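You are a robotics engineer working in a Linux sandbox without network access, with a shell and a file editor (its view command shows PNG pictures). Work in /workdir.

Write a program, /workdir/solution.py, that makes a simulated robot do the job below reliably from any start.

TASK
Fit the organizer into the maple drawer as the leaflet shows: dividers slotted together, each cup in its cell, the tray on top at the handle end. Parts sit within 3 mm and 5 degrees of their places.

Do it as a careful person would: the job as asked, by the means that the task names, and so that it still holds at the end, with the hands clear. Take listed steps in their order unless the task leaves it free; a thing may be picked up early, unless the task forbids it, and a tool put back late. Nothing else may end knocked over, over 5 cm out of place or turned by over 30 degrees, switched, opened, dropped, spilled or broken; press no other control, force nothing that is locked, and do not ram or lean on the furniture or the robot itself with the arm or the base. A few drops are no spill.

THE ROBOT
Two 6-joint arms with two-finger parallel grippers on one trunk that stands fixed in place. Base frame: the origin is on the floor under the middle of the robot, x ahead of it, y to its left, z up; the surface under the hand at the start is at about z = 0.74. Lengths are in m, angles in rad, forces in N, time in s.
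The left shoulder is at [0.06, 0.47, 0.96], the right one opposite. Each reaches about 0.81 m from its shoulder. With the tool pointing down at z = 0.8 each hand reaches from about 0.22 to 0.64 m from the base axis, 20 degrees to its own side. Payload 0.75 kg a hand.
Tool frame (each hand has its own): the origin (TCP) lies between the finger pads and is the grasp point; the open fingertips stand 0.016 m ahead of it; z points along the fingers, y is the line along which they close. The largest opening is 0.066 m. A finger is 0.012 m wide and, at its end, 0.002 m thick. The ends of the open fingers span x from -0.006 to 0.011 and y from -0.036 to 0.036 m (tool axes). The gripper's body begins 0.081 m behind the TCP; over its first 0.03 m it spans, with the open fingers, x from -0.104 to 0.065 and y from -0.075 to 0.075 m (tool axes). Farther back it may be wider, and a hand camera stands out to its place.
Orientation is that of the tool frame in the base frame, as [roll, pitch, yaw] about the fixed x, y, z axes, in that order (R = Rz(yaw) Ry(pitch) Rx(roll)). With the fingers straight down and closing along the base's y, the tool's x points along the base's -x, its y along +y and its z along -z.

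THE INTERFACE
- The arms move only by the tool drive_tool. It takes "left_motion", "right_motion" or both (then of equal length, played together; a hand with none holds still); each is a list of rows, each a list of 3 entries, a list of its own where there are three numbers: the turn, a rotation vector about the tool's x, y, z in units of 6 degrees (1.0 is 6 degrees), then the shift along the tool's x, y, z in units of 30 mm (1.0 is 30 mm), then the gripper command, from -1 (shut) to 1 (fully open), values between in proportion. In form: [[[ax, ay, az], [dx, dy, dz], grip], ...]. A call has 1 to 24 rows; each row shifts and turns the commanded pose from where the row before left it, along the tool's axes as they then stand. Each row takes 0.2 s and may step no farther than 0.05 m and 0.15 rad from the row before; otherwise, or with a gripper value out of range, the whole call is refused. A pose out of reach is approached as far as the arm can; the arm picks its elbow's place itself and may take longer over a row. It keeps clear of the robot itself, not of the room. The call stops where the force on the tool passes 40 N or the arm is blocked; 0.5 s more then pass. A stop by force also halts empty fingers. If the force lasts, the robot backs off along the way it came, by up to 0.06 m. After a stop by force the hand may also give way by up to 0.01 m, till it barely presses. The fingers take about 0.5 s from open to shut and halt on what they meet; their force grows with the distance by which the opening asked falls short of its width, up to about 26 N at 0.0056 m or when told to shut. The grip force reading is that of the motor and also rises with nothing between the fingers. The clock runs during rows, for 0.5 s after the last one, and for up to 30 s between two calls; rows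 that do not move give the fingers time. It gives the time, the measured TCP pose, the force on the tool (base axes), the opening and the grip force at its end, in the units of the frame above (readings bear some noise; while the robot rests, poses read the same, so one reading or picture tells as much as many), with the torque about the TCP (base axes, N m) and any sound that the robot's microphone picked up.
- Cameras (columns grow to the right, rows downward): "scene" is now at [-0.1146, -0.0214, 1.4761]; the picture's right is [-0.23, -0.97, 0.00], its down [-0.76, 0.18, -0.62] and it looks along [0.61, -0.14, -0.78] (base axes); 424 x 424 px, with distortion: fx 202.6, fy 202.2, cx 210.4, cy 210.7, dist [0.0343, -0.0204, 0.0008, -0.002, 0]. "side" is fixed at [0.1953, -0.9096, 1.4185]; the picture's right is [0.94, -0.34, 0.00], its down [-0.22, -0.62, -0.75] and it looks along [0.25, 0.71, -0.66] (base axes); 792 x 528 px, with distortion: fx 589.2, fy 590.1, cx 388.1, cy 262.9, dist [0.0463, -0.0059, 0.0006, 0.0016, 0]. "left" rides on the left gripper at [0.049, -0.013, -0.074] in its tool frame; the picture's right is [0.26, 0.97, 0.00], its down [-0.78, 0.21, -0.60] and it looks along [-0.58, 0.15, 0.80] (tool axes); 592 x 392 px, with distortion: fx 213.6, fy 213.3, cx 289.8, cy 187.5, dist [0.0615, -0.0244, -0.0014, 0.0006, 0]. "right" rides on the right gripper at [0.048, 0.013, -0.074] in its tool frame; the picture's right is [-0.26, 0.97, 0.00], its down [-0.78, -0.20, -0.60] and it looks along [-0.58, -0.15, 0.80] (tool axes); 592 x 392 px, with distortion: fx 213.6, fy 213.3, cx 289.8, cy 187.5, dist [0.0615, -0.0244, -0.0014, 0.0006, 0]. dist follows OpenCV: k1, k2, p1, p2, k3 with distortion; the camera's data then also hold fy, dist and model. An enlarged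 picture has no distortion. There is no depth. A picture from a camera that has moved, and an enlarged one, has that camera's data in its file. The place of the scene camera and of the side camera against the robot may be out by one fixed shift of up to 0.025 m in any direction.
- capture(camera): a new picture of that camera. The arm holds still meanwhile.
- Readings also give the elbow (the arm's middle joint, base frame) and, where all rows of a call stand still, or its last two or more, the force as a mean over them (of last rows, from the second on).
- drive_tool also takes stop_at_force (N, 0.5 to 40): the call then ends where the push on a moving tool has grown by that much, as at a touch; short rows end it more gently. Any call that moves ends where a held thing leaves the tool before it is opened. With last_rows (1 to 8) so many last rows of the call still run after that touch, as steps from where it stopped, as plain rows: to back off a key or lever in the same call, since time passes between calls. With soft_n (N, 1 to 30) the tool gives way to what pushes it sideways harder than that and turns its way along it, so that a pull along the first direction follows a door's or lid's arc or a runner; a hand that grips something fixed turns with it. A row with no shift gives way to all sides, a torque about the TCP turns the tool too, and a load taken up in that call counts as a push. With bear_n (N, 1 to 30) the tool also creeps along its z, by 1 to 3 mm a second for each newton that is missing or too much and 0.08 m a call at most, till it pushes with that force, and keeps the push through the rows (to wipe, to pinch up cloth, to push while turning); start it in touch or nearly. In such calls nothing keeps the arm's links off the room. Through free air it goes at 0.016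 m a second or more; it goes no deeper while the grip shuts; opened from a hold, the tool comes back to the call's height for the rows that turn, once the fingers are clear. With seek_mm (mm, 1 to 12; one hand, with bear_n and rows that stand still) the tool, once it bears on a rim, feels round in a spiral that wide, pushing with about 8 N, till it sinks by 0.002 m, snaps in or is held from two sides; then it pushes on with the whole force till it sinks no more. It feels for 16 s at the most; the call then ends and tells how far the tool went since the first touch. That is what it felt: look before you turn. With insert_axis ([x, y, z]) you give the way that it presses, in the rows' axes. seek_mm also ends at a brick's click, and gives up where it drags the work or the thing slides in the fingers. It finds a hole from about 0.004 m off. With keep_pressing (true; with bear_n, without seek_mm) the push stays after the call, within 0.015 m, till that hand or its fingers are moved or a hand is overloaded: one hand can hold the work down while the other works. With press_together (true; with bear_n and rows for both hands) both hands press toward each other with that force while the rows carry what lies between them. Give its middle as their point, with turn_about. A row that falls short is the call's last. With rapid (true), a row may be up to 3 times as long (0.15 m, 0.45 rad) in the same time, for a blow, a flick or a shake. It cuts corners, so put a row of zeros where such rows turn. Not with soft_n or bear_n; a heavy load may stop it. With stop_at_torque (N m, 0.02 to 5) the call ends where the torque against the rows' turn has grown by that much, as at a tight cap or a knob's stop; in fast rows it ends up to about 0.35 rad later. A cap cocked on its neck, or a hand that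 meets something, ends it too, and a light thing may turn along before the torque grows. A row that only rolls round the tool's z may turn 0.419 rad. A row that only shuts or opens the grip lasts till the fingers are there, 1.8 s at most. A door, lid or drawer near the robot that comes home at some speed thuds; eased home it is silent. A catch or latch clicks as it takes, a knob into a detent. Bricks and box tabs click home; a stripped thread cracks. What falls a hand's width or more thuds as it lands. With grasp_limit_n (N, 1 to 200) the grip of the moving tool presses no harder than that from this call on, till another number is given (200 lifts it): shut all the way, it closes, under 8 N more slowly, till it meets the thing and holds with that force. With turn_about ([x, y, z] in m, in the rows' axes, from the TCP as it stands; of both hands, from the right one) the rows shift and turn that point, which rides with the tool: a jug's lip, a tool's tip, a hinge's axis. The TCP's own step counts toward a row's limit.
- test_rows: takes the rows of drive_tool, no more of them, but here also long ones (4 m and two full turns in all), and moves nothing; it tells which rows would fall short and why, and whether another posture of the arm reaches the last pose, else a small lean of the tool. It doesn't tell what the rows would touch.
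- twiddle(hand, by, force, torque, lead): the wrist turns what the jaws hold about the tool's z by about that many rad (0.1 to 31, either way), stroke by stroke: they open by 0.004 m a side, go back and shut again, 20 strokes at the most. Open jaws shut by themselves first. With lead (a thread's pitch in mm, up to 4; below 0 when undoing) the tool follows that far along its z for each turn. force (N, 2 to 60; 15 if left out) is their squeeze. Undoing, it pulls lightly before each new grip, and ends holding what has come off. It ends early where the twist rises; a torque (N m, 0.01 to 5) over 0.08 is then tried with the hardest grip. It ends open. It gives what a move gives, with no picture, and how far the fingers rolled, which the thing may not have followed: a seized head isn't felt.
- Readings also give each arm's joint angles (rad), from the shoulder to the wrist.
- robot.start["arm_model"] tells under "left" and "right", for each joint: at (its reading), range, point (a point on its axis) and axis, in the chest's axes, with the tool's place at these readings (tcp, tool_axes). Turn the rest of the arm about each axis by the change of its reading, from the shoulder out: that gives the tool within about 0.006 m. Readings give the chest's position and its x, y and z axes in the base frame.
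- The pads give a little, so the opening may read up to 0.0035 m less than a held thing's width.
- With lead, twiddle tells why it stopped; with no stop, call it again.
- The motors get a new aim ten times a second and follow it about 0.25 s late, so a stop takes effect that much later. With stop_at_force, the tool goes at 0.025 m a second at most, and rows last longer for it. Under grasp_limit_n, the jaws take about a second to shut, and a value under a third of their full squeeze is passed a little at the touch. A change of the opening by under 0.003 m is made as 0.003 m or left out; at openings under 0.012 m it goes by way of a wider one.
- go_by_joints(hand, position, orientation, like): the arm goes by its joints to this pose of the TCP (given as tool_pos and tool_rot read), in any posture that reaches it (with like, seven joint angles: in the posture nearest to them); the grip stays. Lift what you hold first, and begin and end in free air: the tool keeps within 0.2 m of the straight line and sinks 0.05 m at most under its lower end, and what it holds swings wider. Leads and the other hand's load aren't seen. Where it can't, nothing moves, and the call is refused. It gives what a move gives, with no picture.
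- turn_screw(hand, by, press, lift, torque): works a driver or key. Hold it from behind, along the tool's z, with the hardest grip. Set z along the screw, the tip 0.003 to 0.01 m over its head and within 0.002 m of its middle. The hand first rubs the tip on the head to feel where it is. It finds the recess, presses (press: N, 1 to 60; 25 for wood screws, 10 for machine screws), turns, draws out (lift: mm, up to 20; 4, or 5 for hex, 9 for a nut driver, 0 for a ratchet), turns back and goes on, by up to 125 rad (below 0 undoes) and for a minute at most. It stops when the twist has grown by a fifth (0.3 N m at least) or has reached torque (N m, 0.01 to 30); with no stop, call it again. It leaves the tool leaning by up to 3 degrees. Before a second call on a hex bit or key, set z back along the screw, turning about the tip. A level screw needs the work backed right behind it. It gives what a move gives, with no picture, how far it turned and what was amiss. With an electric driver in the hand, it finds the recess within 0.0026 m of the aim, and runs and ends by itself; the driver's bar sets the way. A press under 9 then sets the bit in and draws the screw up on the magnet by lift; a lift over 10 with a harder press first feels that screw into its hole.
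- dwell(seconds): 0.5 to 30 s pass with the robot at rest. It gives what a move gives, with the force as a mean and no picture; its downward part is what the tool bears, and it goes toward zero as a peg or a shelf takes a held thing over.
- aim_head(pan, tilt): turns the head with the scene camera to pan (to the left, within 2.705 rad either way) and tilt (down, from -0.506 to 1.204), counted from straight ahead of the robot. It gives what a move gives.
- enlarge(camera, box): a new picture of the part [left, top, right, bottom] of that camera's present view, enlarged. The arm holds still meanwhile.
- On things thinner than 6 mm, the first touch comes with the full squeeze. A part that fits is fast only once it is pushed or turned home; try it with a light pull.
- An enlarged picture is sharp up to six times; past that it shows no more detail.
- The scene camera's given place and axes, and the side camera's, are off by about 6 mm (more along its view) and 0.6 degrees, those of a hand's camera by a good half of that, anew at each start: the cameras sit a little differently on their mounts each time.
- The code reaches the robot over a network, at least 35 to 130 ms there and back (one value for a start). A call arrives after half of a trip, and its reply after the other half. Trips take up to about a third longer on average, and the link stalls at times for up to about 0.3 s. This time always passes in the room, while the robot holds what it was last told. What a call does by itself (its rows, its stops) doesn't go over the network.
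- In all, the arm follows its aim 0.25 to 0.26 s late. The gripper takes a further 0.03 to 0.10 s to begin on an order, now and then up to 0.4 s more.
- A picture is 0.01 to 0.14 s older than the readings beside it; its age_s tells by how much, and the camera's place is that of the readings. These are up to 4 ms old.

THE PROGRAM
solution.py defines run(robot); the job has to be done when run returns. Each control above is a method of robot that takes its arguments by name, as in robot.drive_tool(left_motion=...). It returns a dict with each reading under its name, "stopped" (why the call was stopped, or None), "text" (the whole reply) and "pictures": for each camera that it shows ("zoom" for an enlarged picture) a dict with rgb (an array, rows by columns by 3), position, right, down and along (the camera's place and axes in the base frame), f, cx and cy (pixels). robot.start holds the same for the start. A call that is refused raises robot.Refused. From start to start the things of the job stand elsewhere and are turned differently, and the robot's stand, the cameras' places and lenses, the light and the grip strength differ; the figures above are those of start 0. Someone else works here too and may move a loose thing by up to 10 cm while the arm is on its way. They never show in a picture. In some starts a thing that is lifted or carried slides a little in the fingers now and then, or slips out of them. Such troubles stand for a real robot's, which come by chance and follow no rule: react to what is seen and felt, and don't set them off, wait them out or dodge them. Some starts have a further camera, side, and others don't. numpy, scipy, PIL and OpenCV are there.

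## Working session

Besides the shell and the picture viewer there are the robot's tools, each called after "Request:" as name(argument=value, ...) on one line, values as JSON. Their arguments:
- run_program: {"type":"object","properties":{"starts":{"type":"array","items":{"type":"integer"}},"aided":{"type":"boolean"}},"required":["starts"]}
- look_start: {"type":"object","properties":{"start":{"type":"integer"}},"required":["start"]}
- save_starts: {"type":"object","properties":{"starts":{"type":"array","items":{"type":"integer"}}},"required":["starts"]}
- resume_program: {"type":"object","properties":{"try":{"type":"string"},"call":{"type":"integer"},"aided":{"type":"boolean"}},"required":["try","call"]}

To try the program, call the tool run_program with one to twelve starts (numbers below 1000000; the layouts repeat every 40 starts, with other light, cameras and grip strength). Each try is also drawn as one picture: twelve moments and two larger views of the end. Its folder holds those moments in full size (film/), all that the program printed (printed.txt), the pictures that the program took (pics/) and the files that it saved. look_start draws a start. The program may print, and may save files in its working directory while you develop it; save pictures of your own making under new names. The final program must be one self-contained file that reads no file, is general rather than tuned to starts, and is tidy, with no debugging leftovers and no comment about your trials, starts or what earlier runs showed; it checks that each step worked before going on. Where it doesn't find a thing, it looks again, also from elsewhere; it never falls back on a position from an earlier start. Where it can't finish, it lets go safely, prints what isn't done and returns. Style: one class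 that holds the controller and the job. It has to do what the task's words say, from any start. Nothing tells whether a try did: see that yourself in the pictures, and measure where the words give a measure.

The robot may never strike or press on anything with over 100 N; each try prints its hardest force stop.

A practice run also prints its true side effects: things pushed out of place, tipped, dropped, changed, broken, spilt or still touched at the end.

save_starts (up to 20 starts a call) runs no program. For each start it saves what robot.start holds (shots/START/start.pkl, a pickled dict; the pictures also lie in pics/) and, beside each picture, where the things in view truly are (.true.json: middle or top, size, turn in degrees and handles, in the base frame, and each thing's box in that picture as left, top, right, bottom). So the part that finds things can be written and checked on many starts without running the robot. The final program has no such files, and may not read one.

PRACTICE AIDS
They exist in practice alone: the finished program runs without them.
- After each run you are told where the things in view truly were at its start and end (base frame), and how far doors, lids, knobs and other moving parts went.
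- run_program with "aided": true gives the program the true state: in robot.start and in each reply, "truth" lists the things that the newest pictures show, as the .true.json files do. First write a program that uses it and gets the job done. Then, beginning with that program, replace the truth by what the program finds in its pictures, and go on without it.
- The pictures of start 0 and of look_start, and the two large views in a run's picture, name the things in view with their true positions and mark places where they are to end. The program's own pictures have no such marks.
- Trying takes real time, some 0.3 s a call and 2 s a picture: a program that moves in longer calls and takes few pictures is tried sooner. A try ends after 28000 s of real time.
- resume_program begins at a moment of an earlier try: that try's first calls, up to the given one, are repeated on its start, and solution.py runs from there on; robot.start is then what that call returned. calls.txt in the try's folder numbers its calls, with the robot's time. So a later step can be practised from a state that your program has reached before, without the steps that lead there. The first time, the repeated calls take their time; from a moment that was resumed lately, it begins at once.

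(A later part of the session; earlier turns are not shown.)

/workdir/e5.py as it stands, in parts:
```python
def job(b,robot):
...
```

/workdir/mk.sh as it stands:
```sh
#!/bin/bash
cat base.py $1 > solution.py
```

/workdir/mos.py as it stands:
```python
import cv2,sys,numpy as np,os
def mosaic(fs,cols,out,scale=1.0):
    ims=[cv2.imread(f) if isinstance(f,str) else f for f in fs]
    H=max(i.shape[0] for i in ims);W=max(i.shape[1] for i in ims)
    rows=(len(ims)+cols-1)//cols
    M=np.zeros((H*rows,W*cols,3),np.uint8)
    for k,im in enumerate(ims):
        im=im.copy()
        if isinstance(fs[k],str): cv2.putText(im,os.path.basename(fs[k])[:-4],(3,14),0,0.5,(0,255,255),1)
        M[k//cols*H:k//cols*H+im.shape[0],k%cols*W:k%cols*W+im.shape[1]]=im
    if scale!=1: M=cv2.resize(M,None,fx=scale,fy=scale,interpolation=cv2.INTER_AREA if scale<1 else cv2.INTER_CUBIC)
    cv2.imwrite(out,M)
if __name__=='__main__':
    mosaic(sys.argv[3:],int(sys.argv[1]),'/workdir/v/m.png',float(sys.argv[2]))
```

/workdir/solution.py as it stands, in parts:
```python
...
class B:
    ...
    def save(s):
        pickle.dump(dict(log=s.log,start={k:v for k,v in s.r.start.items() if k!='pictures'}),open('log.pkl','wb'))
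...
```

Request:
run_program(starts=[0,1,2,4,7,13,14,19,22,28,31,37], aided=true)

```text
start 0: the program crashed; ended at 0 s after 0 calls; force stops 0; side effects: none; picture: runs/009_start0/film.png
truly, at the start (base frame, m): maple drawer case middle [0.449, -0.177, 0.79], turned 90.0 degrees; long divider middle [0.455, 0.249, 0.766], turned 19.0 degrees; cross divider middle [0.483, 0.17, 0.766], turned 19.0 degrees; long divider middle [0.469, 0.21, 0.766], turned 19.0 degrees; cross divider middle [0.496, 0.131, 0.766], turned 19.0 degrees; blue organizer cup middle [0.581, -0.431, 0.776], turned -43.0 degrees; white organizer cup middle [0.344, -0.465, 0.776], turned 14.0 degrees; sliding top tray middle [0.469, -0.547, 0.757], turned -86.0 degrees; divider board middle [0.476, 0.19, 0.75], turned -71.0 degrees; cup board middle [0.466, -0.5, 0.743], turned -86.0 degrees
truly, at the end (base frame, m): maple drawer case middle [0.449, -0.177, 0.79], turned 90.0 degrees; long divider middle [0.455, 0.249, 0.766], turned 19.0 degrees; cross divider middle [0.483, 0.17, 0.766], turned 19.0 degrees; long divider middle [0.469, 0.21, 0.766], turned 19.0 degrees; cross divider middle [0.496, 0.131, 0.766], turned 19.0 degrees; blue organizer cup middle [0.581, -0.431, 0.776], turned -43.0 degrees; white organizer cup middle [0.344, -0.465, 0.776], turned 14.0 degrees; sliding top tray middle [0.469, -0.547, 0.757], turned -86.0 degrees; divider board middle [0.476, 0.19, 0.75], turned -71.0 degrees; cup board middle [0.466, -0.5, 0.743], turned -86.0 degrees
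Traceback (most recent call last):
KeyError: 'run'

start 1: the program crashed; ended at 0 s after 0 calls; force stops 0; side effects: none; picture: runs/009_start1/film.png
truly, at the start (base frame, m): maple drawer case middle [0.407, -0.165, 0.79], turned -89.0 degrees; long divider middle [0.446, 0.22, 0.766], turned -1.0 degrees; cross divider middle [0.444, 0.136, 0.766], turned -1.0 degrees; long divider middle [0.445, 0.178, 0.766], turned -1.0 degrees; cross divider middle [0.443, 0.094, 0.766], turned -1.0 degrees; blue organizer cup middle [0.581, -0.422, 0.776], turned 55.0 degrees; white organizer cup middle [0.45, -0.414, 0.775], turned 108.0 degrees; sliding top tray middle [0.564, -0.546, 0.757], turned -85.0 degrees; divider board middle [0.444, 0.157, 0.75], turned -91.0 degrees
truly, at the end (base frame, m): maple drawer case middle [0.407, -0.165, 0.79], turned -89.0 degrees; long divider middle [0.446, 0.22, 0.766], turned -1.0 degrees; cross divider middle [0.444, 0.136, 0.766], turned -1.0 degrees; long divider middle [0.445, 0.178, 0.766], turned -1.0 degrees; cross divider middle [0.443, 0.094, 0.766], turned -1.0 degrees; blue organizer cup middle [0.581, -0.422, 0.776], turned 55.0 degrees; white organizer cup middle [0.45, -0.414, 0.775], turned 108.0 degrees; sliding top tray middle [0.564, -0.546, 0.757], turned -85.0 degrees; divider board middle [0.444, 0.157, 0.75], turned -91.0 degrees
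Traceback (most recent call last):
KeyError: 'run'

start 2: the program crashed; ended at 0 s after 0 calls; force stops 0; side effects: none; picture: runs/009_start2/film.png
truly, at the start (base frame, m): maple drawer case middle [0.554, -0.025, 0.79], turned -92.0 degrees; long divider middle [0.529, 0.346, 0.766], turned -4.0 degrees; cross divider middle [0.524, 0.262, 0.766], turned -4.0 degrees; long divider middle [0.526, 0.304, 0.766], turned -4.0 degrees; cross divider middle [0.521, 0.22, 0.766], turned -4.0 degrees; blue organizer cup middle [0.697, -0.342, 0.775], turned -168.0 degrees; white organizer cup middle [0.522, -0.291, 0.776], turned -39.0 degrees; sliding top tray middle [0.615, -0.435, 0.757], turned -98.0 degrees; divider board middle [0.525, 0.283, 0.75], turned -94.0 degrees; cup board middle [0.54, -0.359, 0.743], turned -89.0 degrees
truly, at the end (base frame, m): maple drawer case middle [0.554, -0.025, 0.79], turned -92.0 degrees; long divider middle [0.529, 0.346, 0.766], turned -4.0 degrees; cross divider middle [0.524, 0.262, 0.766], turned -4.0 degrees; long divider middle [0.526, 0.304, 0.766], turned -4.0 degrees; cross divider middle [0.521, 0.22, 0.766], turned -4.0 degrees; blue organizer cup middle [0.697, -0.342, 0.775], turned -168.0 degrees; white organizer cup middle [0.522, -0.291, 0.776], turned -39.0 degrees; sliding top tray middle [0.615, -0.435, 0.757], turned -98.0 degrees; divider board middle [0.525, 0.283, 0.75], turned -94.0 degrees; cup board middle [0.54, -0.359, 0.743], turned -89.0 degrees
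Traceback (most recent call last):
KeyError: 'run'

start 4: the program crashed; ended at 0 s after 0 calls; force stops 0; side effects: none; picture: runs/009_start4/film.png
truly, at the start (base frame, m): maple drawer case middle [0.432, -0.019, 0.79], turned -90.0 degrees; long divider middle [0.414, 0.359, 0.766], turned 4.0 degrees; cross divider middle [0.42, 0.275, 0.766], turned 4.0 degrees; long divider middle [0.417, 0.317, 0.766], turned 4.0 degrees; cross divider middle [0.422, 0.233, 0.766], turned 4.0 degrees; blue organizer cup middle [0.529, -0.296, 0.776], turned 99.0 degrees; white organizer cup middle [0.319, -0.347, 0.776], turned 20.0 degrees; sliding top tray middle [0.477, -0.437, 0.757], turned 140.0 degrees; divider board middle [0.418, 0.296, 0.75], turned -86.0 degrees; cup board middle [0.414, -0.384, 0.743], turned -86.0 degrees
truly, at the end (base frame, m): maple drawer case middle [0.432, -0.019, 0.79], turned -90.0 degrees; long divider middle [0.414, 0.359, 0.766], turned 4.0 degrees; cross divider middle [0.42, 0.275, 0.766], turned 4.0 degrees; long divider middle [0.417, 0.317, 0.766], turned 4.0 degrees; cross divider middle [0.422, 0.233, 0.766], turned 4.0 degrees; blue organizer cup middle [0.529, -0.296, 0.776], turned 99.0 degrees; white organizer cup middle [0.319, -0.347, 0.776], turned 20.0 degrees; sliding top tray middle [0.477, -0.437, 0.757], turned 140.0 degrees; divider board middle [0.418, 0.296, 0.75], turned -86.0 degrees; cup board middle [0.414, -0.384, 0.743], turned -86.0 degrees
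Traceback (most recent call last):
KeyError: 'run'

start 7: the program crashed; ended at 0 s after 0 calls; force stops 0; side effects: none; picture: runs/009_start7/film.png
truly, at the start (base frame, m): maple drawer case middle [0.525, -0.065, 0.79], turned 107.0 degrees; long divider middle [0.557, 0.348, 0.766], turned -9.0 degrees; cross divider middle [0.545, 0.264, 0.766], turned -9.0 degrees; long divider middle [0.551, 0.306, 0.766], turned -9.0 degrees; cross divider middle [0.538, 0.223, 0.766], turned -9.0 degrees; blue organizer cup middle [0.64, -0.362, 0.776], turned 169.0 degrees; white organizer cup middle [0.461, -0.34, 0.776], turned 64.0 degrees; sliding top tray middle [0.493, -0.487, 0.756], turned -99.0 degrees; divider board middle [0.548, 0.285, 0.75], turned -99.0 degrees
truly, at the end (base frame, m): maple drawer case middle [0.525, -0.065, 0.79], turned 107.0 degrees; long divider middle [0.557, 0.348, 0.766], turned -9.0 degrees; cross divider middle [0.545, 0.264, 0.766], turned -9.0 degrees; long divider middle [0.551, 0.306, 0.766], turned -9.0 degrees; cross divider middle [0.538, 0.223, 0.766], turned -9.0 degrees; blue organizer cup middle [0.64, -0.362, 0.776], turned 169.0 degrees; white organizer cup middle [0.461, -0.34, 0.776], turned 64.0 degrees; sliding top tray middle [0.493, -0.487, 0.756], turned -99.0 degrees; divider board middle [0.548, 0.285, 0.75], turned -99.0 degrees
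Traceback (most recent call last):
KeyError: 'run'

start 13: the program crashed; ended at 0 s after 0 calls; force stops 0; side effects: none; picture: runs/009_start13/film.png
truly, at the start (base frame, m): maple drawer case middle [0.561, -0.136, 0.79], turned -89.0 degrees; long divider middle [0.467, 0.292, 0.766], turned -5.0 degrees; cross divider middle [0.461, 0.209, 0.766], turned -5.0 degrees; long divider middle [0.464, 0.25, 0.766], turned -5.0 degrees; cross divider middle [0.457, 0.167, 0.766], turned -5.0 degrees; blue organizer cup middle [0.502, -0.392, 0.776], turned -113.0 degrees; white organizer cup middle [0.364, -0.354, 0.776], turned 104.0 degrees; sliding top tray middle [0.485, -0.536, 0.755], turned 92.0 degrees; divider board middle [0.462, 0.229, 0.75], turned -95.0 degrees
truly, at the end (base frame, m): maple drawer case middle [0.561, -0.136, 0.79], turned -89.0 degrees; long divider middle [0.467, 0.292, 0.766], turned -5.0 degrees; cross divider middle [0.461, 0.209, 0.766], turned -5.0 degrees; long divider middle [0.464, 0.25, 0.766], turned -5.0 degrees; cross divider middle [0.457, 0.167, 0.766], turned -5.0 degrees; blue organizer cup middle [0.502, -0.392, 0.776], turned -113.0 degrees; white organizer cup middle [0.364, -0.354, 0.776], turned 104.0 degrees; sliding top tray middle [0.485, -0.536, 0.755], turned 92.0 degrees; divider board middle [0.462, 0.229, 0.75], turned -95.0 degrees
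Traceback (most recent call last):
KeyError: 'run'

start 14: the program crashed; ended at 0 s after 0 calls; force stops 0; side effects: none; picture: runs/009_start14/film.png
truly, at the start (base frame, m): maple drawer case middle [0.494, 0.039, 0.79], turned 1.0 degrees; long divider middle [0.487, 0.367, 0.766], turned -2.0 degrees; cross divider middle [0.484, 0.283, 0.766], turned -2.0 degrees; long divider middle [0.486, 0.325, 0.766], turned -2.0 degrees; cross divider middle [0.482, 0.241, 0.766], turned -2.0 degrees; blue organizer cup middle [0.533, -0.263, 0.776], turned 95.0 degrees; white organizer cup middle [0.415, -0.286, 0.776], turned 116.0 degrees; sliding top tray middle [0.499, -0.422, 0.757], turned -107.0 degrees; divider board middle [0.485, 0.304, 0.75], turned -92.0 degrees; cup board middle [0.509, -0.332, 0.743], turned -90.0 degrees
truly, at the end (base frame, m): maple drawer case middle [0.494, 0.039, 0.79], turned 1.0 degrees; long divider middle [0.487, 0.367, 0.766], turned -2.0 degrees; cross divider middle [0.484, 0.283, 0.766], turned -2.0 degrees; long divider middle [0.486, 0.325, 0.766], turned -2.0 degrees; cross divider middle [0.482, 0.241, 0.766], turned -2.0 degrees; blue organizer cup middle [0.533, -0.263, 0.776], turned 95.0 degrees; white organizer cup middle [0.415, -0.286, 0.776], turned 116.0 degrees; sliding top tray middle [0.499, -0.422, 0.757], turned -107.0 degrees; divider board middle [0.485, 0.304, 0.75], turned -92.0 degrees; cup board middle [0.509, -0.332, 0.743], turned -90.0 degrees
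Traceback (most recent call last):
KeyError: 'run'

start 19: the program crashed; ended at 0 s after 0 calls; force stops 0; side effects: none; picture: runs/009_start19/film.png
truly, at the start (base frame, m): maple drawer case middle [0.555, -0.12, 0.79], turned -90.0 degrees; long divider middle [0.58, 0.293, 0.766], turned 1.0 degrees; cross divider middle [0.581, 0.209, 0.766], turned 1.0 degrees; long divider middle [0.58, 0.251, 0.766], turned 1.0 degrees; cross divider middle [0.582, 0.167, 0.766], turned 1.0 degrees; blue organizer cup middle [0.623, -0.351, 0.775], turned -75.0 degrees; white organizer cup middle [0.382, -0.405, 0.774], turned -89.0 degrees; sliding top tray middle [0.467, -0.519, 0.757], turned -178.0 degrees; cup board middle [0.545, -0.445, 0.743], turned -90.0 degrees; bearing ring middle [0.74, 0.7, 0.76], turned -90.0 degrees
truly, at the end (base frame, m): maple drawer case middle [0.555, -0.12, 0.79], turned -90.0 degrees; long divider middle [0.58, 0.293, 0.766], turned 1.0 degrees; cross divider middle [0.581, 0.209, 0.766], turned 1.0 degrees; long divider middle [0.58, 0.251, 0.766], turned 1.0 degrees; cross divider middle [0.582, 0.167, 0.766], turned 1.0 degrees; blue organizer cup middle [0.623, -0.351, 0.775], turned -75.0 degrees; white organizer cup middle [0.382, -0.405, 0.774], turned -89.0 degrees; sliding top tray middle [0.467, -0.519, 0.757], turned -178.0 degrees; cup board middle [0.545, -0.445, 0.743], turned -90.0 degrees; bearing ring middle [0.74, 0.7, 0.76], turned -90.0 degrees
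Traceback (most recent call last):
KeyError: 'run'

start 22: the program crashed; ended at 0 s after 0 calls; force stops 0; side effects: none; picture: runs/009_start22/film.png
truly, at the start (base frame, m): maple drawer case middle [0.552, -0.074, 0.79], turned -87.0 degrees; long divider middle [0.503, 0.323, 0.766], turned 7.0 degrees; cross divider middle [0.514, 0.24, 0.766], turned 7.0 degrees; long divider middle [0.509, 0.281, 0.766], turned 7.0 degrees; cross divider middle [0.52, 0.198, 0.766], turned 7.0 degrees; blue organizer cup middle [0.59, -0.341, 0.776], turned -86.0 degrees; white organizer cup middle [0.436, -0.429, 0.776], turned 13.0 degrees; sliding top tray middle [0.581, -0.478, 0.757], turned -132.0 degrees; divider board middle [0.512, 0.261, 0.75], turned -83.0 degrees
truly, at the end (base frame, m): maple drawer case middle [0.552, -0.074, 0.79], turned -87.0 degrees; long divider middle [0.503, 0.323, 0.766], turned 7.0 degrees; cross divider middle [0.514, 0.24, 0.766], turned 7.0 degrees; long divider middle [0.509, 0.281, 0.766], turned 7.0 degrees; cross divider middle [0.52, 0.198, 0.766], turned 7.0 degrees; blue organizer cup middle [0.59, -0.341, 0.776], turned -86.0 degrees; white organizer cup middle [0.436, -0.429, 0.776], turned 13.0 degrees; sliding top tray middle [0.581, -0.478, 0.757], turned -132.0 degrees; divider board middle [0.512, 0.261, 0.75], turned -83.0 degrees
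Traceback (most recent call last):
KeyError: 'run'

start 28: the program crashed; ended at 0 s after 0 calls; force stops 0; side effects: none; picture: runs/009_start28/film.png
truly, at the start (base frame, m): maple drawer case middle [0.449, -0.174, 0.79], turned -90.0 degrees; long divider middle [0.469, 0.215, 0.766], turned -14.0 degrees; cross divider middle [0.448, 0.134, 0.766], turned -14.0 degrees; long divider middle [0.459, 0.174, 0.766], turned -14.0 degrees; cross divider middle [0.438, 0.093, 0.766], turned -14.0 degrees; blue organizer cup middle [0.566, -0.482, 0.776], turned -179.0 degrees; white organizer cup middle [0.428, -0.427, 0.776], turned 149.0 degrees; sliding top tray middle [0.537, -0.555, 0.757], turned -96.0 degrees; divider board middle [0.454, 0.154, 0.75], turned -104.0 degrees; cup board middle [0.541, -0.508, 0.743], turned -96.0 degrees
truly, at the end (base frame, m): maple drawer case middle [0.449, -0.174, 0.79], turned -90.0 degrees; long divider middle [0.469, 0.215, 0.766], turned -14.0 degrees; cross divider middle [0.448, 0.134, 0.766], turned -14.0 degrees; long divider middle [0.459, 0.174, 0.766], turned -14.0 degrees; cross divider middle [0.438, 0.093, 0.766], turned -14.0 degrees; blue organizer cup middle [0.566, -0.482, 0.776], turned -179.0 degrees; white organizer cup middle [0.428, -0.427, 0.776], turned 149.0 degrees; sliding top tray middle [0.537, -0.555, 0.757], turned -96.0 degrees; divider board middle [0.454, 0.154, 0.75], turned -104.0 degrees; cup board middle [0.541, -0.508, 0.743], turned -96.0 degrees
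Traceback (most recent call last):
KeyError: 'run'

start 31: the program crashed; ended at 0 s after 0 calls; force stops 0; side effects: none; picture: runs/009_start31/film.png
truly, at the start (base frame, m): maple drawer case middle [0.495, -0.038, 0.79], turned 177.0 degrees; long divider middle [0.464, 0.386, 0.766], turned 19.0 degrees; cross divider middle [0.491, 0.307, 0.766], turned 19.0 degrees; long divider middle [0.478, 0.346, 0.766], turned 19.0 degrees; cross divider middle [0.505, 0.267, 0.766], turned 19.0 degrees; blue organizer cup middle [0.658, -0.336, 0.776], turned -173.0 degrees; white organizer cup middle [0.446, -0.285, 0.776], turned 3.0 degrees; sliding top tray middle [0.514, -0.395, 0.757], turned -104.0 degrees; cup board middle [0.525, -0.349, 0.743], turned -104.0 degrees
truly, at the end (base frame, m): maple drawer case middle [0.495, -0.038, 0.79], turned 177.0 degrees; long divider middle [0.464, 0.386, 0.766], turned 19.0 degrees; cross divider middle [0.491, 0.307, 0.766], turned 19.0 degrees; long divider middle [0.478, 0.346, 0.766], turned 19.0 degrees; cross divider middle [0.505, 0.267, 0.766], turned 19.0 degrees; blue organizer cup middle [0.658, -0.336, 0.776], turned -173.0 degrees; white organizer cup middle [0.446, -0.285, 0.776], turned 3.0 degrees; sliding top tray middle [0.514, -0.395, 0.757], turned -104.0 degrees; cup board middle [0.525, -0.349, 0.743], turned -104.0 degrees
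Traceback (most recent call last):
KeyError: 'run'

start 37: the program crashed; ended at 0 s after 0 calls; force stops 0; side effects: none; picture: runs/009_start37/film.png
truly, at the start (base frame, m): maple drawer case middle [0.452, -0.148, 0.79], turned -177.0 degrees; long divider middle [0.508, 0.318, 0.766], turned 2.0 degrees; cross divider middle [0.511, 0.234, 0.766], turned 2.0 degrees; long divider middle [0.509, 0.276, 0.766], turned 2.0 degrees; cross divider middle [0.512, 0.192, 0.766], turned 2.0 degrees; blue organizer cup middle [0.569, -0.354, 0.776], turned -98.0 degrees; white organizer cup middle [0.357, -0.421, 0.776], turned 78.0 degrees; sliding top tray middle [0.512, -0.477, 0.757], turned -117.0 degrees; divider board middle [0.51, 0.255, 0.75], turned -88.0 degrees; cup board middle [0.422, -0.399, 0.743], turned -87.0 degrees
truly, at the end (base frame, m): maple drawer case middle [0.452, -0.148, 0.79], turned -177.0 degrees; long divider middle [0.508, 0.318, 0.766], turned 2.0 degrees; cross divider middle [0.511, 0.234, 0.766], turned 2.0 degrees; long divider middle [0.509, 0.276, 0.766], turned 2.0 degrees; cross divider middle [0.512, 0.192, 0.766], turned 2.0 degrees; blue organizer cup middle [0.569, -0.354, 0.776], turned -98.0 degrees; white organizer cup middle [0.357, -0.421, 0.776], turned 78.0 degrees; sliding top tray middle [0.512, -0.477, 0.757], turned -117.0 degrees; divider board middle [0.51, 0.255, 0.75], turned -88.0 degrees; cup board middle [0.422, -0.399, 0.743], turned -87.0 degrees
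Traceback (most recent call last):
KeyError: 'run'
```

```bash
cd /workdir && rm -rf runs/009_* && cat >> e5.py <<'E'
def run(robot):
    b=B(robot)
    try: job(b,robot)
    finally: b.save()
E
./mk.sh e5.py && python3 -c "import runpy;print(runpy.run_path('solution.py')['run'])"
```

```text
<function run at 0x7ff0bec06160>
```

Request:
run_program(starts=[0,2,4,13,14,19,28,37], aided=true)

```text
start 0: the program ran to its end; ended at 76 s after 68 calls; force stops 0; side effects: none; picture: runs/010_start0/film.png
truly, at the start (base frame, m): maple drawer case middle [0.449, -0.177, 0.79], turned 90.0 degrees; long divider middle [0.455, 0.249, 0.766], turned 19.0 degrees; cross divider middle [0.483, 0.17, 0.766], turned 19.0 degrees; long divider middle [0.469, 0.21, 0.766], turned 19.0 degrees; cross divider middle [0.496, 0.131, 0.766], turned 19.0 degrees; blue organizer cup middle [0.581, -0.431, 0.776], turned -43.0 degrees; white organizer cup middle [0.344, -0.465, 0.776], turned 14.0 degrees; sliding top tray middle [0.469, -0.547, 0.757], turned -86.0 degrees; divider board middle [0.476, 0.19, 0.75], turned -71.0 degrees; cup board middle [0.466, -0.5, 0.743], turned -86.0 degrees
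truly, at the end (base frame, m): maple drawer case middle [0.449, -0.177, 0.79], turned 90.0 degrees; long divider middle [0.455, 0.249, 0.766], turned 19.0 degrees; cross divider middle [0.483, 0.17, 0.766], turned 19.0 degrees; long divider middle [0.469, 0.21, 0.766], turned 19.0 degrees; cross divider middle [0.496, 0.131, 0.766], turned 19.0 degrees; blue organizer cup middle [0.581, -0.431, 0.776], turned -43.0 degrees; white organizer cup middle [0.344, -0.465, 0.776], turned 14.0 degrees; sliding top tray middle [0.469, -0.547, 0.757], turned -86.0 degrees; divider board middle [0.476, 0.19, 0.75], turned -71.0 degrees; drawer leaflet middle [0.816, -0.177, 0.873], turned -74.0 degrees; bearing ring middle [0.64, 0.65, 0.76], turned -90.0 degrees; diverter board middle [0.65, 0.685, 0.748], turned -90.0 degrees; cup board middle [0.466, -0.5, 0.743], turned -86.0 degrees; cold cartridge middle [0.67, 0.733, 0.775], turned -90.0 degrees
16.3  43.8 -10.4 -63.2   4.6]
down2 52.7 [3.1 0.7 3.4] [  1.    6.5 -23.4 -10.2  11.8   4.8] [  1.   19.8  39.4 -10.2 -64.2   4.8]
down2 53.5 [2.9 0.5 2.6] [  1.1   7.5 -22.5 -10.4  12.    4.9] [  1.1  22.1  44.5 -10.4 -69.7   4.9]
down6x1 55.2 [ 1.7 -0.5  0.2] [  1.2   3.4  -6.9 -10.7   2.4   3.3] [  1.2  22.5  72.2 -10.7 -95.7   3.3]
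down6x1 57.0 [ 1.9 -0.3  1.6] [  1.1   1.7  -8.5 -10.5   3.7   3.4] [   1.1   25.5   82.1  -10.5 -110.7    3.4]
down6x1 58.8 [2.6 0.1 3.7] [  0.8   0.6 -13.7 -10.2   7.    3.1] [   0.8   29.6   87.6  -10.2 -123.3    3.1]
down6x1 60.5 [2.3 0.1 2.6] [  1.2   2.1 -12.7 -10.4   6.6   3.7] [   1.2   36.7   98.7  -10.4 -139.4    3.7]
down6x1 62.3 [ 1.9 -0.2  4. ] [  1.2  -1.7 -10.5 -10.5   8.1   3.9] [   1.2   38.8  110.4  -10.5 -153.3    3.9]
y1 63.1 [ 1.8 -1.3  2.4] [ -0.1  -0.9  -6.4 -10.8   6.3   2.7] [   1.3   42.3  109.2  -10.8 -152.6    4.1]
y1 63.8 [ 1.3 -2.2  0.2] [ -0.5   3.2  -6.6 -11.5   9.3   2.3] [   2.3   49.3  103.7  -11.5 -147.1    5.2]
y1 64.6 [ 1.6 -2.9  0.2] [ -1.8   2.2  -4.8 -11.5   8.5   1. ] [   2.4   51.2  100.2  -11.5 -145.5    5.2]
y1 65.4 [ 1.6 -4.  -1. ] [ -3.3   2.   -0.3 -11.7   6.2  -0.4] [   2.3   53.9   99.2  -11.7 -145.2    5.2]
y1 66.2 [ 2.1 -3.8 -0.1] [ -3.6   3.4  -6.  -11.7  10.5  -2.8] [   3.4   58.2   88.1  -11.7 -138.4    4.2]
y1 66.9 [ 1.5 -3.3 -0.7] [ -2.2   3.4  -3.9 -11.7   8.4  -1.4] [   6.2   61.1   84.7  -11.7 -137.9    7. ]
y1 67.7 [ 2.1 -3.6 -1.3] [ -3.3   5.2  -5.3 -11.7   8.   -2.6] [   6.5   65.8   77.8  -11.7 -135.7    7.2]
y1 68.5 [ 2.1 -4.6 -1. ] [ -4.7   1.9  -0.2 -11.7   6.1  -3.9] [   6.5   65.5   77.4  -11.7 -135.     7.2]
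y1 69.2 [ 2.1 -5.5 -1. ] [ -5.9  -0.7   4.9 -11.7   3.8  -5.2] [   6.6   65.8   76.8  -11.7 -134.7    7.3]
y1 70.0 [ 2.  -4.3 -0.5] [ -4.1   2.   -2.  -11.6   7.9  -3.5] [   9.7   71.5   64.3  -11.6 -127.9   10.4]
y1 70.8 [ 2.8 -4.2 -0.6] [ -5.    3.4  -4.3 -11.4   6.9  -2.4] [  10.2   76.    56.3  -11.4 -126.3   12.8]
y1 71.5 [ 2.6 -4.8 -0.5] [ -5.6   0.7   0.4 -11.4   4.9  -3. ] [  11.    76.4   55.1  -11.4 -125.6   13.6]
soft 72.7 [ 2.5 -4.6 -0.4] [ -5.2   0.9  -0.3 -11.4   5.4  -2.6] [  11.4   76.6   54.5  -11.4 -125.1   14. ]
soft 73.8 [ 2.5 -4.5 -0.4] [ -5.1   1.2  -0.8 -11.4   5.6  -2.5] [  11.6   76.9   53.9  -11.4 -124.8   14.1]
soft 75.0 [ 2.5 -4.3 -0.4] [ -4.8   1.8  -2.  -11.4   6.2  -2.2] [  11.8   77.5   52.8  -11.4 -124.2   14.4]
soft 76.2 [ 2.5 -4.2 -0.5] [ -4.6   2.2  -2.4 -11.4   6.2  -4.1] [  12.    77.9   52.4  -11.4 -124.3   12.5]

start 2: the program ran to its end; ended at 10 s after 8 calls; force stops 0; side effects: none; picture: runs/010_start2/film.png
truly, at the start (base frame, m): maple drawer case middle [0.554, -0.025, 0.79], turned -92.0 degrees; long divider middle [0.529, 0.346, 0.766], turned -4.0 degrees; cross divider middle [0.524, 0.262, 0.766], turned -4.0 degrees; long divider middle [0.526, 0.304, 0.766], turned -4.0 degrees; cross divider middle [0.521, 0.22, 0.766], turned -4.0 degrees; blue organizer cup middle [0.697, -0.342, 0.775], turned -168.0 degrees; white organizer cup middle [0.522, -0.291, 0.776], turned -39.0 degrees; sliding top tray middle [0.615, -0.435, 0.757], turned -98.0 degrees; divider board middle [0.525, 0.283, 0.75], turned -94.0 degrees; cup board middle [0.54, -0.359, 0.743], turned -89.0 degrees
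truly, at the end (base frame, m): maple drawer case middle [0.554, -0.025, 0.79], turned -92.0 degrees; long divider middle [0.529, 0.346, 0.766], turned -4.0 degrees; cross divider middle [0.524, 0.262, 0.766], turned -4.0 degrees; long divider middle [0.526, 0.304, 0.766], turned -4.0 degrees; cross divider middle [0.521, 0.22, 0.766], turned -4.0 degrees; blue organizer cup middle [0.697, -0.342, 0.775], turned -168.0 degrees; white organizer cup middle [0.522, -0.291, 0.776], turned -39.0 degrees; sliding top tray middle [0.615, -0.435, 0.757], turned -98.0 degrees; cup board middle [0.54, -0.359, 0.743], turned -89.0 degrees

start 4: the program ran to its end; ended at 11 s after 8 calls; force stops 0; side effects: none; picture: runs/010_start4/film.png
truly, at the start (base frame, m): maple drawer case middle [0.432, -0.019, 0.79], turned -90.0 degrees; long divider middle [0.414, 0.359, 0.766], turned 4.0 degrees; cross divider middle [0.42, 0.275, 0.766], turned 4.0 degrees; long divider middle [0.417, 0.317, 0.766], turned 4.0 degrees; cross divider middle [0.422, 0.233, 0.766], turned 4.0 degrees; blue organizer cup middle [0.529, -0.296, 0.776], turned 99.0 degrees; white organizer cup middle [0.319, -0.347, 0.776], turned 20.0 degrees; sliding top tray middle [0.477, -0.437, 0.757], turned 140.0 degrees; divider board middle [0.418, 0.296, 0.75], turned -86.0 degrees; cup board middle [0.414, -0.384, 0.743], turned -86.0 degrees
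truly, at the end (base frame, m): maple drawer case middle [0.432, -0.019, 0.79], turned -90.0 degrees; long divider middle [0.414, 0.359, 0.766], turned 4.0 degrees; cross divider middle [0.42, 0.275, 0.766], turned 4.0 degrees; long divider middle [0.417, 0.317, 0.766], turned 4.0 degrees; cross divider middle [0.422, 0.233, 0.766], turned 4.0 degrees; blue organizer cup middle [0.529, -0.296, 0.776], turned 99.0 degrees; white organizer cup middle [0.319, -0.347, 0.776], turned 20.0 degrees; sliding top tray middle [0.477, -0.437, 0.757], turned 140.0 degrees; bearing ring middle [0.59, 0.8, 0.76], turned -90.0 degrees; cup board middle [0.414, -0.384, 0.743], turned -86.0 degrees; diverter board middle [0.6, 0.835, 0.748], turned -90.0 degrees; cold cartridge middle [0.62, 0.883, 0.775], turned -90.0 degrees

start 13: the program ran to its end; ended at 12 s after 8 calls; force stops 0; side effects: none; picture: runs/010_start13/film.png
truly, at the start (base frame, m): maple drawer case middle [0.561, -0.136, 0.79], turned -89.0 degrees; long divider middle [0.467, 0.292, 0.766], turned -5.0 degrees; cross divider middle [0.461, 0.209, 0.766], turned -5.0 degrees; long divider middle [0.464, 0.25, 0.766], turned -5.0 degrees; cross divider middle [0.457, 0.167, 0.766], turned -5.0 degrees; blue organizer cup middle [0.502, -0.392, 0.776], turned -113.0 degrees; white organizer cup middle [0.364, -0.354, 0.776], turned 104.0 degrees; sliding top tray middle [0.485, -0.536, 0.755], turned 92.0 degrees; divider board middle [0.462, 0.229, 0.75], turned -95.0 degrees
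truly, at the end (base frame, m): maple drawer case middle [0.561, -0.136, 0.79], turned -89.0 degrees; long divider middle [0.467, 0.292, 0.766], turned -5.0 degrees; cross divider middle [0.461, 0.209, 0.766], turned -5.0 degrees; long divider middle [0.464, 0.25, 0.766], turned -5.0 degrees; cross divider middle [0.457, 0.167, 0.766], turned -5.0 degrees; blue organizer cup middle [0.502, -0.392, 0.776], turned -113.0 degrees; white organizer cup middle [0.364, -0.354, 0.776], turned 104.0 degrees; sliding top tray middle [0.485, -0.536, 0.755], turned 92.0 degrees; cup board middle [0.476, -0.436, 0.743], turned -91.0 degrees; bearing ring middle [0.69, 0.7, 0.76], turned -90.0 degrees

start 14: the program ran to its end; ended at 11 s after 8 calls; force stops 0; side effects: none; picture: runs/010_start14/film.png
truly, at the start (base frame, m): maple drawer case middle [0.494, 0.039, 0.79], turned 1.0 degrees; long divider middle [0.487, 0.367, 0.766], turned -2.0 degrees; cross divider middle [0.484, 0.283, 0.766], turned -2.0 degrees; long divider middle [0.486, 0.325, 0.766], turned -2.0 degrees; cross divider middle [0.482, 0.241, 0.766], turned -2.0 degrees; blue organizer cup middle [0.533, -0.263, 0.776], turned 95.0 degrees; white organizer cup middle [0.415, -0.286, 0.776], turned 116.0 degrees; sliding top tray middle [0.499, -0.422, 0.757], turned -107.0 degrees; divider board middle [0.485, 0.304, 0.75], turned -92.0 degrees; cup board middle [0.509, -0.332, 0.743], turned -90.0 degrees
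truly, at the end (base frame, m): maple drawer case middle [0.494, 0.039, 0.79], turned 1.0 degrees; long divider middle [0.487, 0.367, 0.766], turned -2.0 degrees; cross divider middle [0.484, 0.283, 0.766], turned -2.0 degrees; long divider middle [0.486, 0.325, 0.766], turned -2.0 degrees; cross divider middle [0.482, 0.241, 0.766], turned -2.0 degrees; blue organizer cup middle [0.533, -0.263, 0.776], turned 95.0 degrees; white organizer cup middle [0.415, -0.286, 0.776], turned 116.0 degrees; sliding top tray middle [0.499, -0.422, 0.757], turned -107.0 degrees

start 19: the program ran to its end; ended at 9 s after 8 calls; force stops 0; side effects: none; picture: runs/010_start19/film.png
truly, at the start (base frame, m): maple drawer case middle [0.555, -0.12, 0.79], turned -90.0 degrees; long divider middle [0.58, 0.293, 0.766], turned 1.0 degrees; cross divider middle [0.581, 0.209, 0.766], turned 1.0 degrees; long divider middle [0.58, 0.251, 0.766], turned 1.0 degrees; cross divider middle [0.582, 0.167, 0.766], turned 1.0 degrees; blue organizer cup middle [0.623, -0.351, 0.775], turned -75.0 degrees; white organizer cup middle [0.382, -0.405, 0.774], turned -89.0 degrees; sliding top tray middle [0.467, -0.519, 0.757], turned -178.0 degrees; cup board middle [0.545, -0.445, 0.743], turned -90.0 degrees; bearing ring middle [0.74, 0.7, 0.76], turned -90.0 degrees
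truly, at the end (base frame, m): maple drawer case middle [0.555, -0.12, 0.79], turned -90.0 degrees; long divider middle [0.58, 0.293, 0.766], turned 1.0 degrees; cross divider middle [0.581, 0.209, 0.766], turned 1.0 degrees; long divider middle [0.58, 0.251, 0.766], turned 1.0 degrees; cross divider middle [0.582, 0.167, 0.766], turned 1.0 degrees; blue organizer cup middle [0.623, -0.351, 0.775], turned -75.0 degrees; white organizer cup middle [0.382, -0.405, 0.774], turned -89.0 degrees; sliding top tray middle [0.467, -0.519, 0.757], turned -178.0 degrees; cup board middle [0.545, -0.445, 0.743], turned -90.0 degrees

start 28: the program ran to its end; ended at 11 s after 8 calls; force stops 0; side effects: none; picture: runs/010_start28/film.png
truly, at the start (base frame, m): maple drawer case middle [0.449, -0.174, 0.79], turned -90.0 degrees; long divider middle [0.469, 0.215, 0.766], turned -14.0 degrees; cross divider middle [0.448, 0.134, 0.766], turned -14.0 degrees; long divider middle [0.459, 0.174, 0.766], turned -14.0 degrees; cross divider middle [0.438, 0.093, 0.766], turned -14.0 degrees; blue organizer cup middle [0.566, -0.482, 0.776], turned -179.0 degrees; white organizer cup middle [0.428, -0.427, 0.776], turned 149.0 degrees; sliding top tray middle [0.537, -0.555, 0.757], turned -96.0 degrees; divider board middle [0.454, 0.154, 0.75], turned -104.0 degrees; cup board middle [0.541, -0.508, 0.743], turned -96.0 degrees
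truly, at the end (base frame, m): maple drawer case middle [0.449, -0.174, 0.79], turned -90.0 degrees; long divider middle [0.469, 0.215, 0.766], turned -14.0 degrees; cross divider middle [0.448, 0.134, 0.766], turned -14.0 degrees; long divider middle [0.459, 0.174, 0.766], turned -14.0 degrees; cross divider middle [0.438, 0.093, 0.766], turned -14.0 degrees; blue organizer cup middle [0.566, -0.482, 0.776], turned -179.0 degrees; white organizer cup middle [0.428, -0.427, 0.776], turned 149.0 degrees; sliding top tray middle [0.537, -0.555, 0.757], turned -96.0 degrees; cup board middle [0.541, -0.508, 0.743], turned -96.0 degrees; bearing ring middle [0.64, 0.65, 0.76], turned -90.0 degrees; diverter board middle [0.65, 0.685, 0.748], turned -90.0 degrees; cold cartridge middle [0.67, 0.733, 0.775], turned -90.0 degrees

start 37: the program ran to its end; ended at 11 s after 8 calls; force stops 0; side effects: none; picture: runs/010_start37/film.png
truly, at the start (base frame, m): maple drawer case middle [0.452, -0.148, 0.79], turned -177.0 degrees; long divider middle [0.508, 0.318, 0.766], turned 2.0 degrees; cross divider middle [0.511, 0.234, 0.766], turned 2.0 degrees; long divider middle [0.509, 0.276, 0.766], turned 2.0 degrees; cross divider middle [0.512, 0.192, 0.766], turned 2.0 degrees; blue organizer cup middle [0.569, -0.354, 0.776], turned -98.0 degrees; white organizer cup middle [0.357, -0.421, 0.776], turned 78.0 degrees; sliding top tray middle [0.512, -0.477, 0.757], turned -117.0 degrees; divider board middle [0.51, 0.255, 0.75], turned -88.0 degrees; cup board middle [0.422, -0.399, 0.743], turned -87.0 degrees
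truly, at the end (base frame, m): maple drawer case middle [0.452, -0.148, 0.79], turned -177.0 degrees; long divider middle [0.508, 0.318, 0.766], turned 2.0 degrees; cross divider middle [0.511, 0.234, 0.766], turned 2.0 degrees; long divider middle [0.509, 0.276, 0.766], turned 2.0 degrees; cross divider middle [0.512, 0.192, 0.766], turned 2.0 degrees; blue organizer cup middle [0.569, -0.354, 0.776], turned -98.0 degrees; white organizer cup middle [0.357, -0.421, 0.776], turned 78.0 degrees; sliding top tray middle [0.512, -0.477, 0.757], turned -117.0 degrees; cup board middle [0.422, -0.399, 0.743], turned -87.0 degrees; bearing ring middle [0.64, 0.75, 0.76], turned -90.0 degrees; diverter board middle [0.65, 0.785, 0.748], turned -90.0 degrees; cold cartridge middle [0.67, 0.833, 0.775], turned -90.0 degrees
```

```bash
cd /workdir; head -42 runs/010_start0/printed.txt; python3 mos.py 4 1.1 $(for s in 0 14 19; do ls runs/010_start$s/pics/*zoom.png; done); cat runs/010_start0/pics/00[4-7]*.json | tr -d ' \n' | cut -c1-1500
```

```text
arr 13.5 [ 0.2 -1.1  0. ] [  0.9   5.7 -10.4  -7.5  13.    5.7] [  0.9   5.7 -10.4  -7.5  13.    5.7]
dwell 15.1 [ 0.9 -1.1  0. ] [  0.9   8.3 -15.1  -9.5  14.9   5.7] [  0.9   8.3 -15.1  -9.5  14.9   5.7]
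dwell 16.6 [ 1.1 -1.1  0. ] [  0.5   7.  -12.8  -9.3  11.9   5.4] [  0.5   7.  -12.8  -9.3  11.9   5.4]
dwell 18.2 [ 1.2 -1.   0. ] [  0.6   7.7 -14.1  -9.3  12.5   5.5] [  0.6   7.7 -14.1  -9.3  12.5   5.5]
dwell 19.8 [ 1.3 -1.   0. ] [  0.5   8.1 -14.8  -9.3  12.8   5.3] [  0.5   8.1 -14.8  -9.3  12.8   5.3]
zero1 20.5 [ 1.4 -1.   0. ] [  0.3   8.5 -15.6  -9.3  13.1   5.2] [  0.3   8.5 -15.6  -9.3  13.1   5.2]
zero1 21.3 [ 1.6 -0.9 -0.2] [  0.2   9.7 -17.1  -9.3  13.5   5.1] [  0.2   9.7 -17.1  -9.3  13.5   5.1]
zero1 22.0 [ 1.6 -0.9 -0.2] [  0.2   9.7 -17.1  -9.3  13.5   5.1] [  0.2   9.7 -17.1  -9.3  13.5   5.1]
zero1 22.8 [ 1.7 -0.9 -0.2] [  0.1  10.1 -17.8  -9.3  13.8   5. ] [  0.1  10.1 -17.8  -9.3  13.8   5. ]
zero1 23.6 [ 1.7 -0.9 -0.3] [  0.1  10.2 -17.5  -9.3  13.5   5. ] [  0.1  10.2 -17.5  -9.3  13.5   5. ]
zero1 24.3 [ 1.7 -0.9 -0.3] [  0.1  10.2 -17.5  -9.3  13.5   5. ] [  0.1  10.2 -17.5  -9.3  13.5   5. ]
zero1 25.1 [ 1.8 -0.9 -0.3] [  0.   10.6 -18.3  -9.3  13.8   4.9] [  0.   10.6 -18.3  -9.3  13.8   4.9]
zero1 25.9 [ 1.8 -0.8 -0.3] [  0.1  10.9 -18.9  -9.3  14.1   5. ] [  0.1  10.9 -18.9  -9.3  14.1   5. ]
zero10 28.4 [ 2.  -0.8 -0.5] [ -0.1  11.8 -19.8  -9.3  14.1   4.8] [ -0.1  11.8 -19.8  -9.3  14.1   4.8]
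zero10 31.0 [ 2.1 -0.8 -0.6] [ -0.2  12.2 -20.3  -9.3  14.2   4.7] [ -0.2  12.2 -20.3  -9.3  14.2   4.7]
zero10 33.5 [ 1.9 -0.8 -0.5] [  0.8  11.1 -18.7 -11.3  13.4   5.7] [  0.8  11.1 -18.7 -11.3  13.4   5.7]
zero10 36.1 [ 2.  -0.9 -0.7] [  0.5  11.3 -18.2 -11.3  12.9   5.5] [  0.5  11.3 -18.2 -11.3  12.9   5.5]
tiny 36.9 [ 2.  -0.8 -0.8] [  0.6   9.6 -14.8 -11.1   9.1   5.6] [  0.6   9.5 -15.1 -11.1   9.4   5.6]
tiny 37.7 [ 2.  -0.8 -0.8] [  0.6   9.6 -14.8 -11.1   9.1   5.6] [  0.6   9.6 -14.8 -11.1   9.1   5.6]
tiny 38.4 [ 2.2 -0.8 -1.8] [  0.3  10.7 -13.5 -11.1   6.7   5.4] [  0.3  10.7 -13.8 -11.1   7.    5.4]
tiny 39.5 [ 2.  -1.1 -4.1] [  0.2  11.7  -7.7 -11.3   1.9   5.3] [  0.2  11.7  -7.7 -11.3   1.9   5.3]
tiny 40.2 [ 1.9 -1.2 -4.5] [  0.2  11.2  -5.3 -11.3   0.1   5.3] [  0.2  11.1  -5.6 -11.3   0.4   5.3]
tiny 41.2 [ 1.9 -1.2 -4.4] [  0.3  13.2  -9.4 -11.5   4.1   5.4] [  0.3  13.2  -9.4 -11.5   4.1   5.4]
tiny 42.0 [ 1.1 -1.7 -4.2] [-0.1 11.6 -7.1 -9.8  6.6  4.9] [-0.1 11.5 -7.3 -9.8  6.9  4.9]
tiny 42.8 [ 1.2 -1.6 -4. ] [-0.1 12.2 -8.9 -9.8  7.8  4.9] [-0.1 12.2 -8.9 -9.8  7.8  4.9]
down2 43.5 [ 1.8 -1.  -2.1] [  0.6  10.6 -12.3 -11.3   7.6   3.7] [  0.6  11.3  -6.9 -11.3   1.5   3.7]
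down2 44.3 [ 2.  -0.8 -2.6] [  0.6  10.2  -9.9 -11.1   3.6   3.8] [  0.6  11.6   0.8 -11.1  -8.6   3.8]
down2 45.0 [ 1.6 -1.  -2.9] [  0.8  10.1  -8.8 -11.3   4.5   4.1] [  0.8  12.4   7.1 -11.3 -13.6   4.1]
down2 45.8 [ 2.  -0.6 -1.1] [  0.8   8.2 -11.2 -10.9   5.    4.1] [  0.8  11.3   9.8 -10.9 -19.2   4.1]
down2 46.6 [ 2.1 -0.7 -0.2] [  0.4   5.8  -9.9 -10.7   4.    3.8] [  0.4   9.9  16.1 -10.7 -26.    3.8]
down2 47.4 [ 1.5 -0.9 -1.3] [  1.    7.3  -9.1 -11.1   5.6   4.5] [  1.   12.4  21.9 -11.1 -30.3   4.5]
down2 48.1 [ 1.7 -0.6  0.6] [  1.1   6.1 -13.2 -10.9   9.    4.6] [  1.1  12.2  22.6 -10.9 -32.8   4.6]
down2 48.9 [ 2.4 -0.1  2.2] [  0.8   4.5 -15.7 -10.4   8.1   4.3] [  0.8  11.7  24.8 -10.4 -39.5   4.3]
down2 49.6 [2.8 0.2 2.7] [  0.8   6.7 -21.3 -10.4  11.5   4.3] [  0.8  14.9  23.8 -10.4 -41.8   4.3]
down2 50.4 [2.9 0.3 2.6] [  0.7   5.3 -18.5 -10.2   8.1   4.3] [  0.7  14.8  31.1 -10.2 -51.    4.3]
down2 51.2 [3.2 0.6 4.2] [  0.8   5.4 -24.  -10.1  12.6   4.3] [  0.8  16.1  30.1 -10.1 -52.2   4.4]
down2 52.0 [ 2.4 -0.1  2. ] [  0.8   4.3 -14.6 -10.4   7.3   4.6] [  0.8  16.3  43.8 -10.4 -63.2   4.6]
down2 52.7 [3.1 0.7 3.4] [  1.    6.5 -23.4 -10.2  11.8   4.8] [  1.   19.8  39.4 -10.2 -64.2   4.8]
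down2 53.5 [2.9 0.5 2.6] [  1.1   7.5 -22.5 -10.4  12.    4.9] [  1.1  22.1  44.5 -10.4 -69.7   4.9]
down6x1 55.2 [ 1.7 -0.5  0.2] [  1.2   3.4  -6.9 -10.7   2.4   3.3] [  1.2  22.5  72.2 -10.7 -95.7   3.3]
down6x1 57.0 [ 1.9 -0.3  1.6] [  1.1   1.7  -8.5 -10.5   3.7   3.4] [   1.1   25.5   82.1  -10.5 -110.7    3.4]
down6x1 58.8 [2.6 0.1 3.7] [  0.8   0.6 -13.7 -10.2   7.    3.1] [   0.8   29.6   87.6  -10.2 -123.3    3.1]
{"position":[-0.1092,-0.0118,1.4807],"right":[-0.1192,-0.9929,0.0],"down":[-0.7458,0.0895,-0.6601],"along":[0.6554,-0.0787,-0.7512],"f":202.6,"cx":210.4,"cy":210.7,"fy":202.2,"dist":[0.0343,-0.0204,0.0008,-0.002,0],"model":"radial","age_s":0.021}{"position":[-0.1092,-0.0118,1.4807],"right":[-0.1192,-0.9929,0.0],"down":[-0.7458,0.0895,-0.6601],"along":[0.6554,-0.0787,-0.7512],"f":299.0,"cx":214.4,"cy":213.4,"age_s":0.047}{"position":[-0.1092,-0.0117,1.4807],"right":[-0.1192,-0.9929,0.0],"down":[-0.7458,0.0895,-0.6601],"along":[0.6554,-0.0787,-0.7512],"f":672.6,"cx":491.0,"cy":178.2,"age_s":0.05}
```

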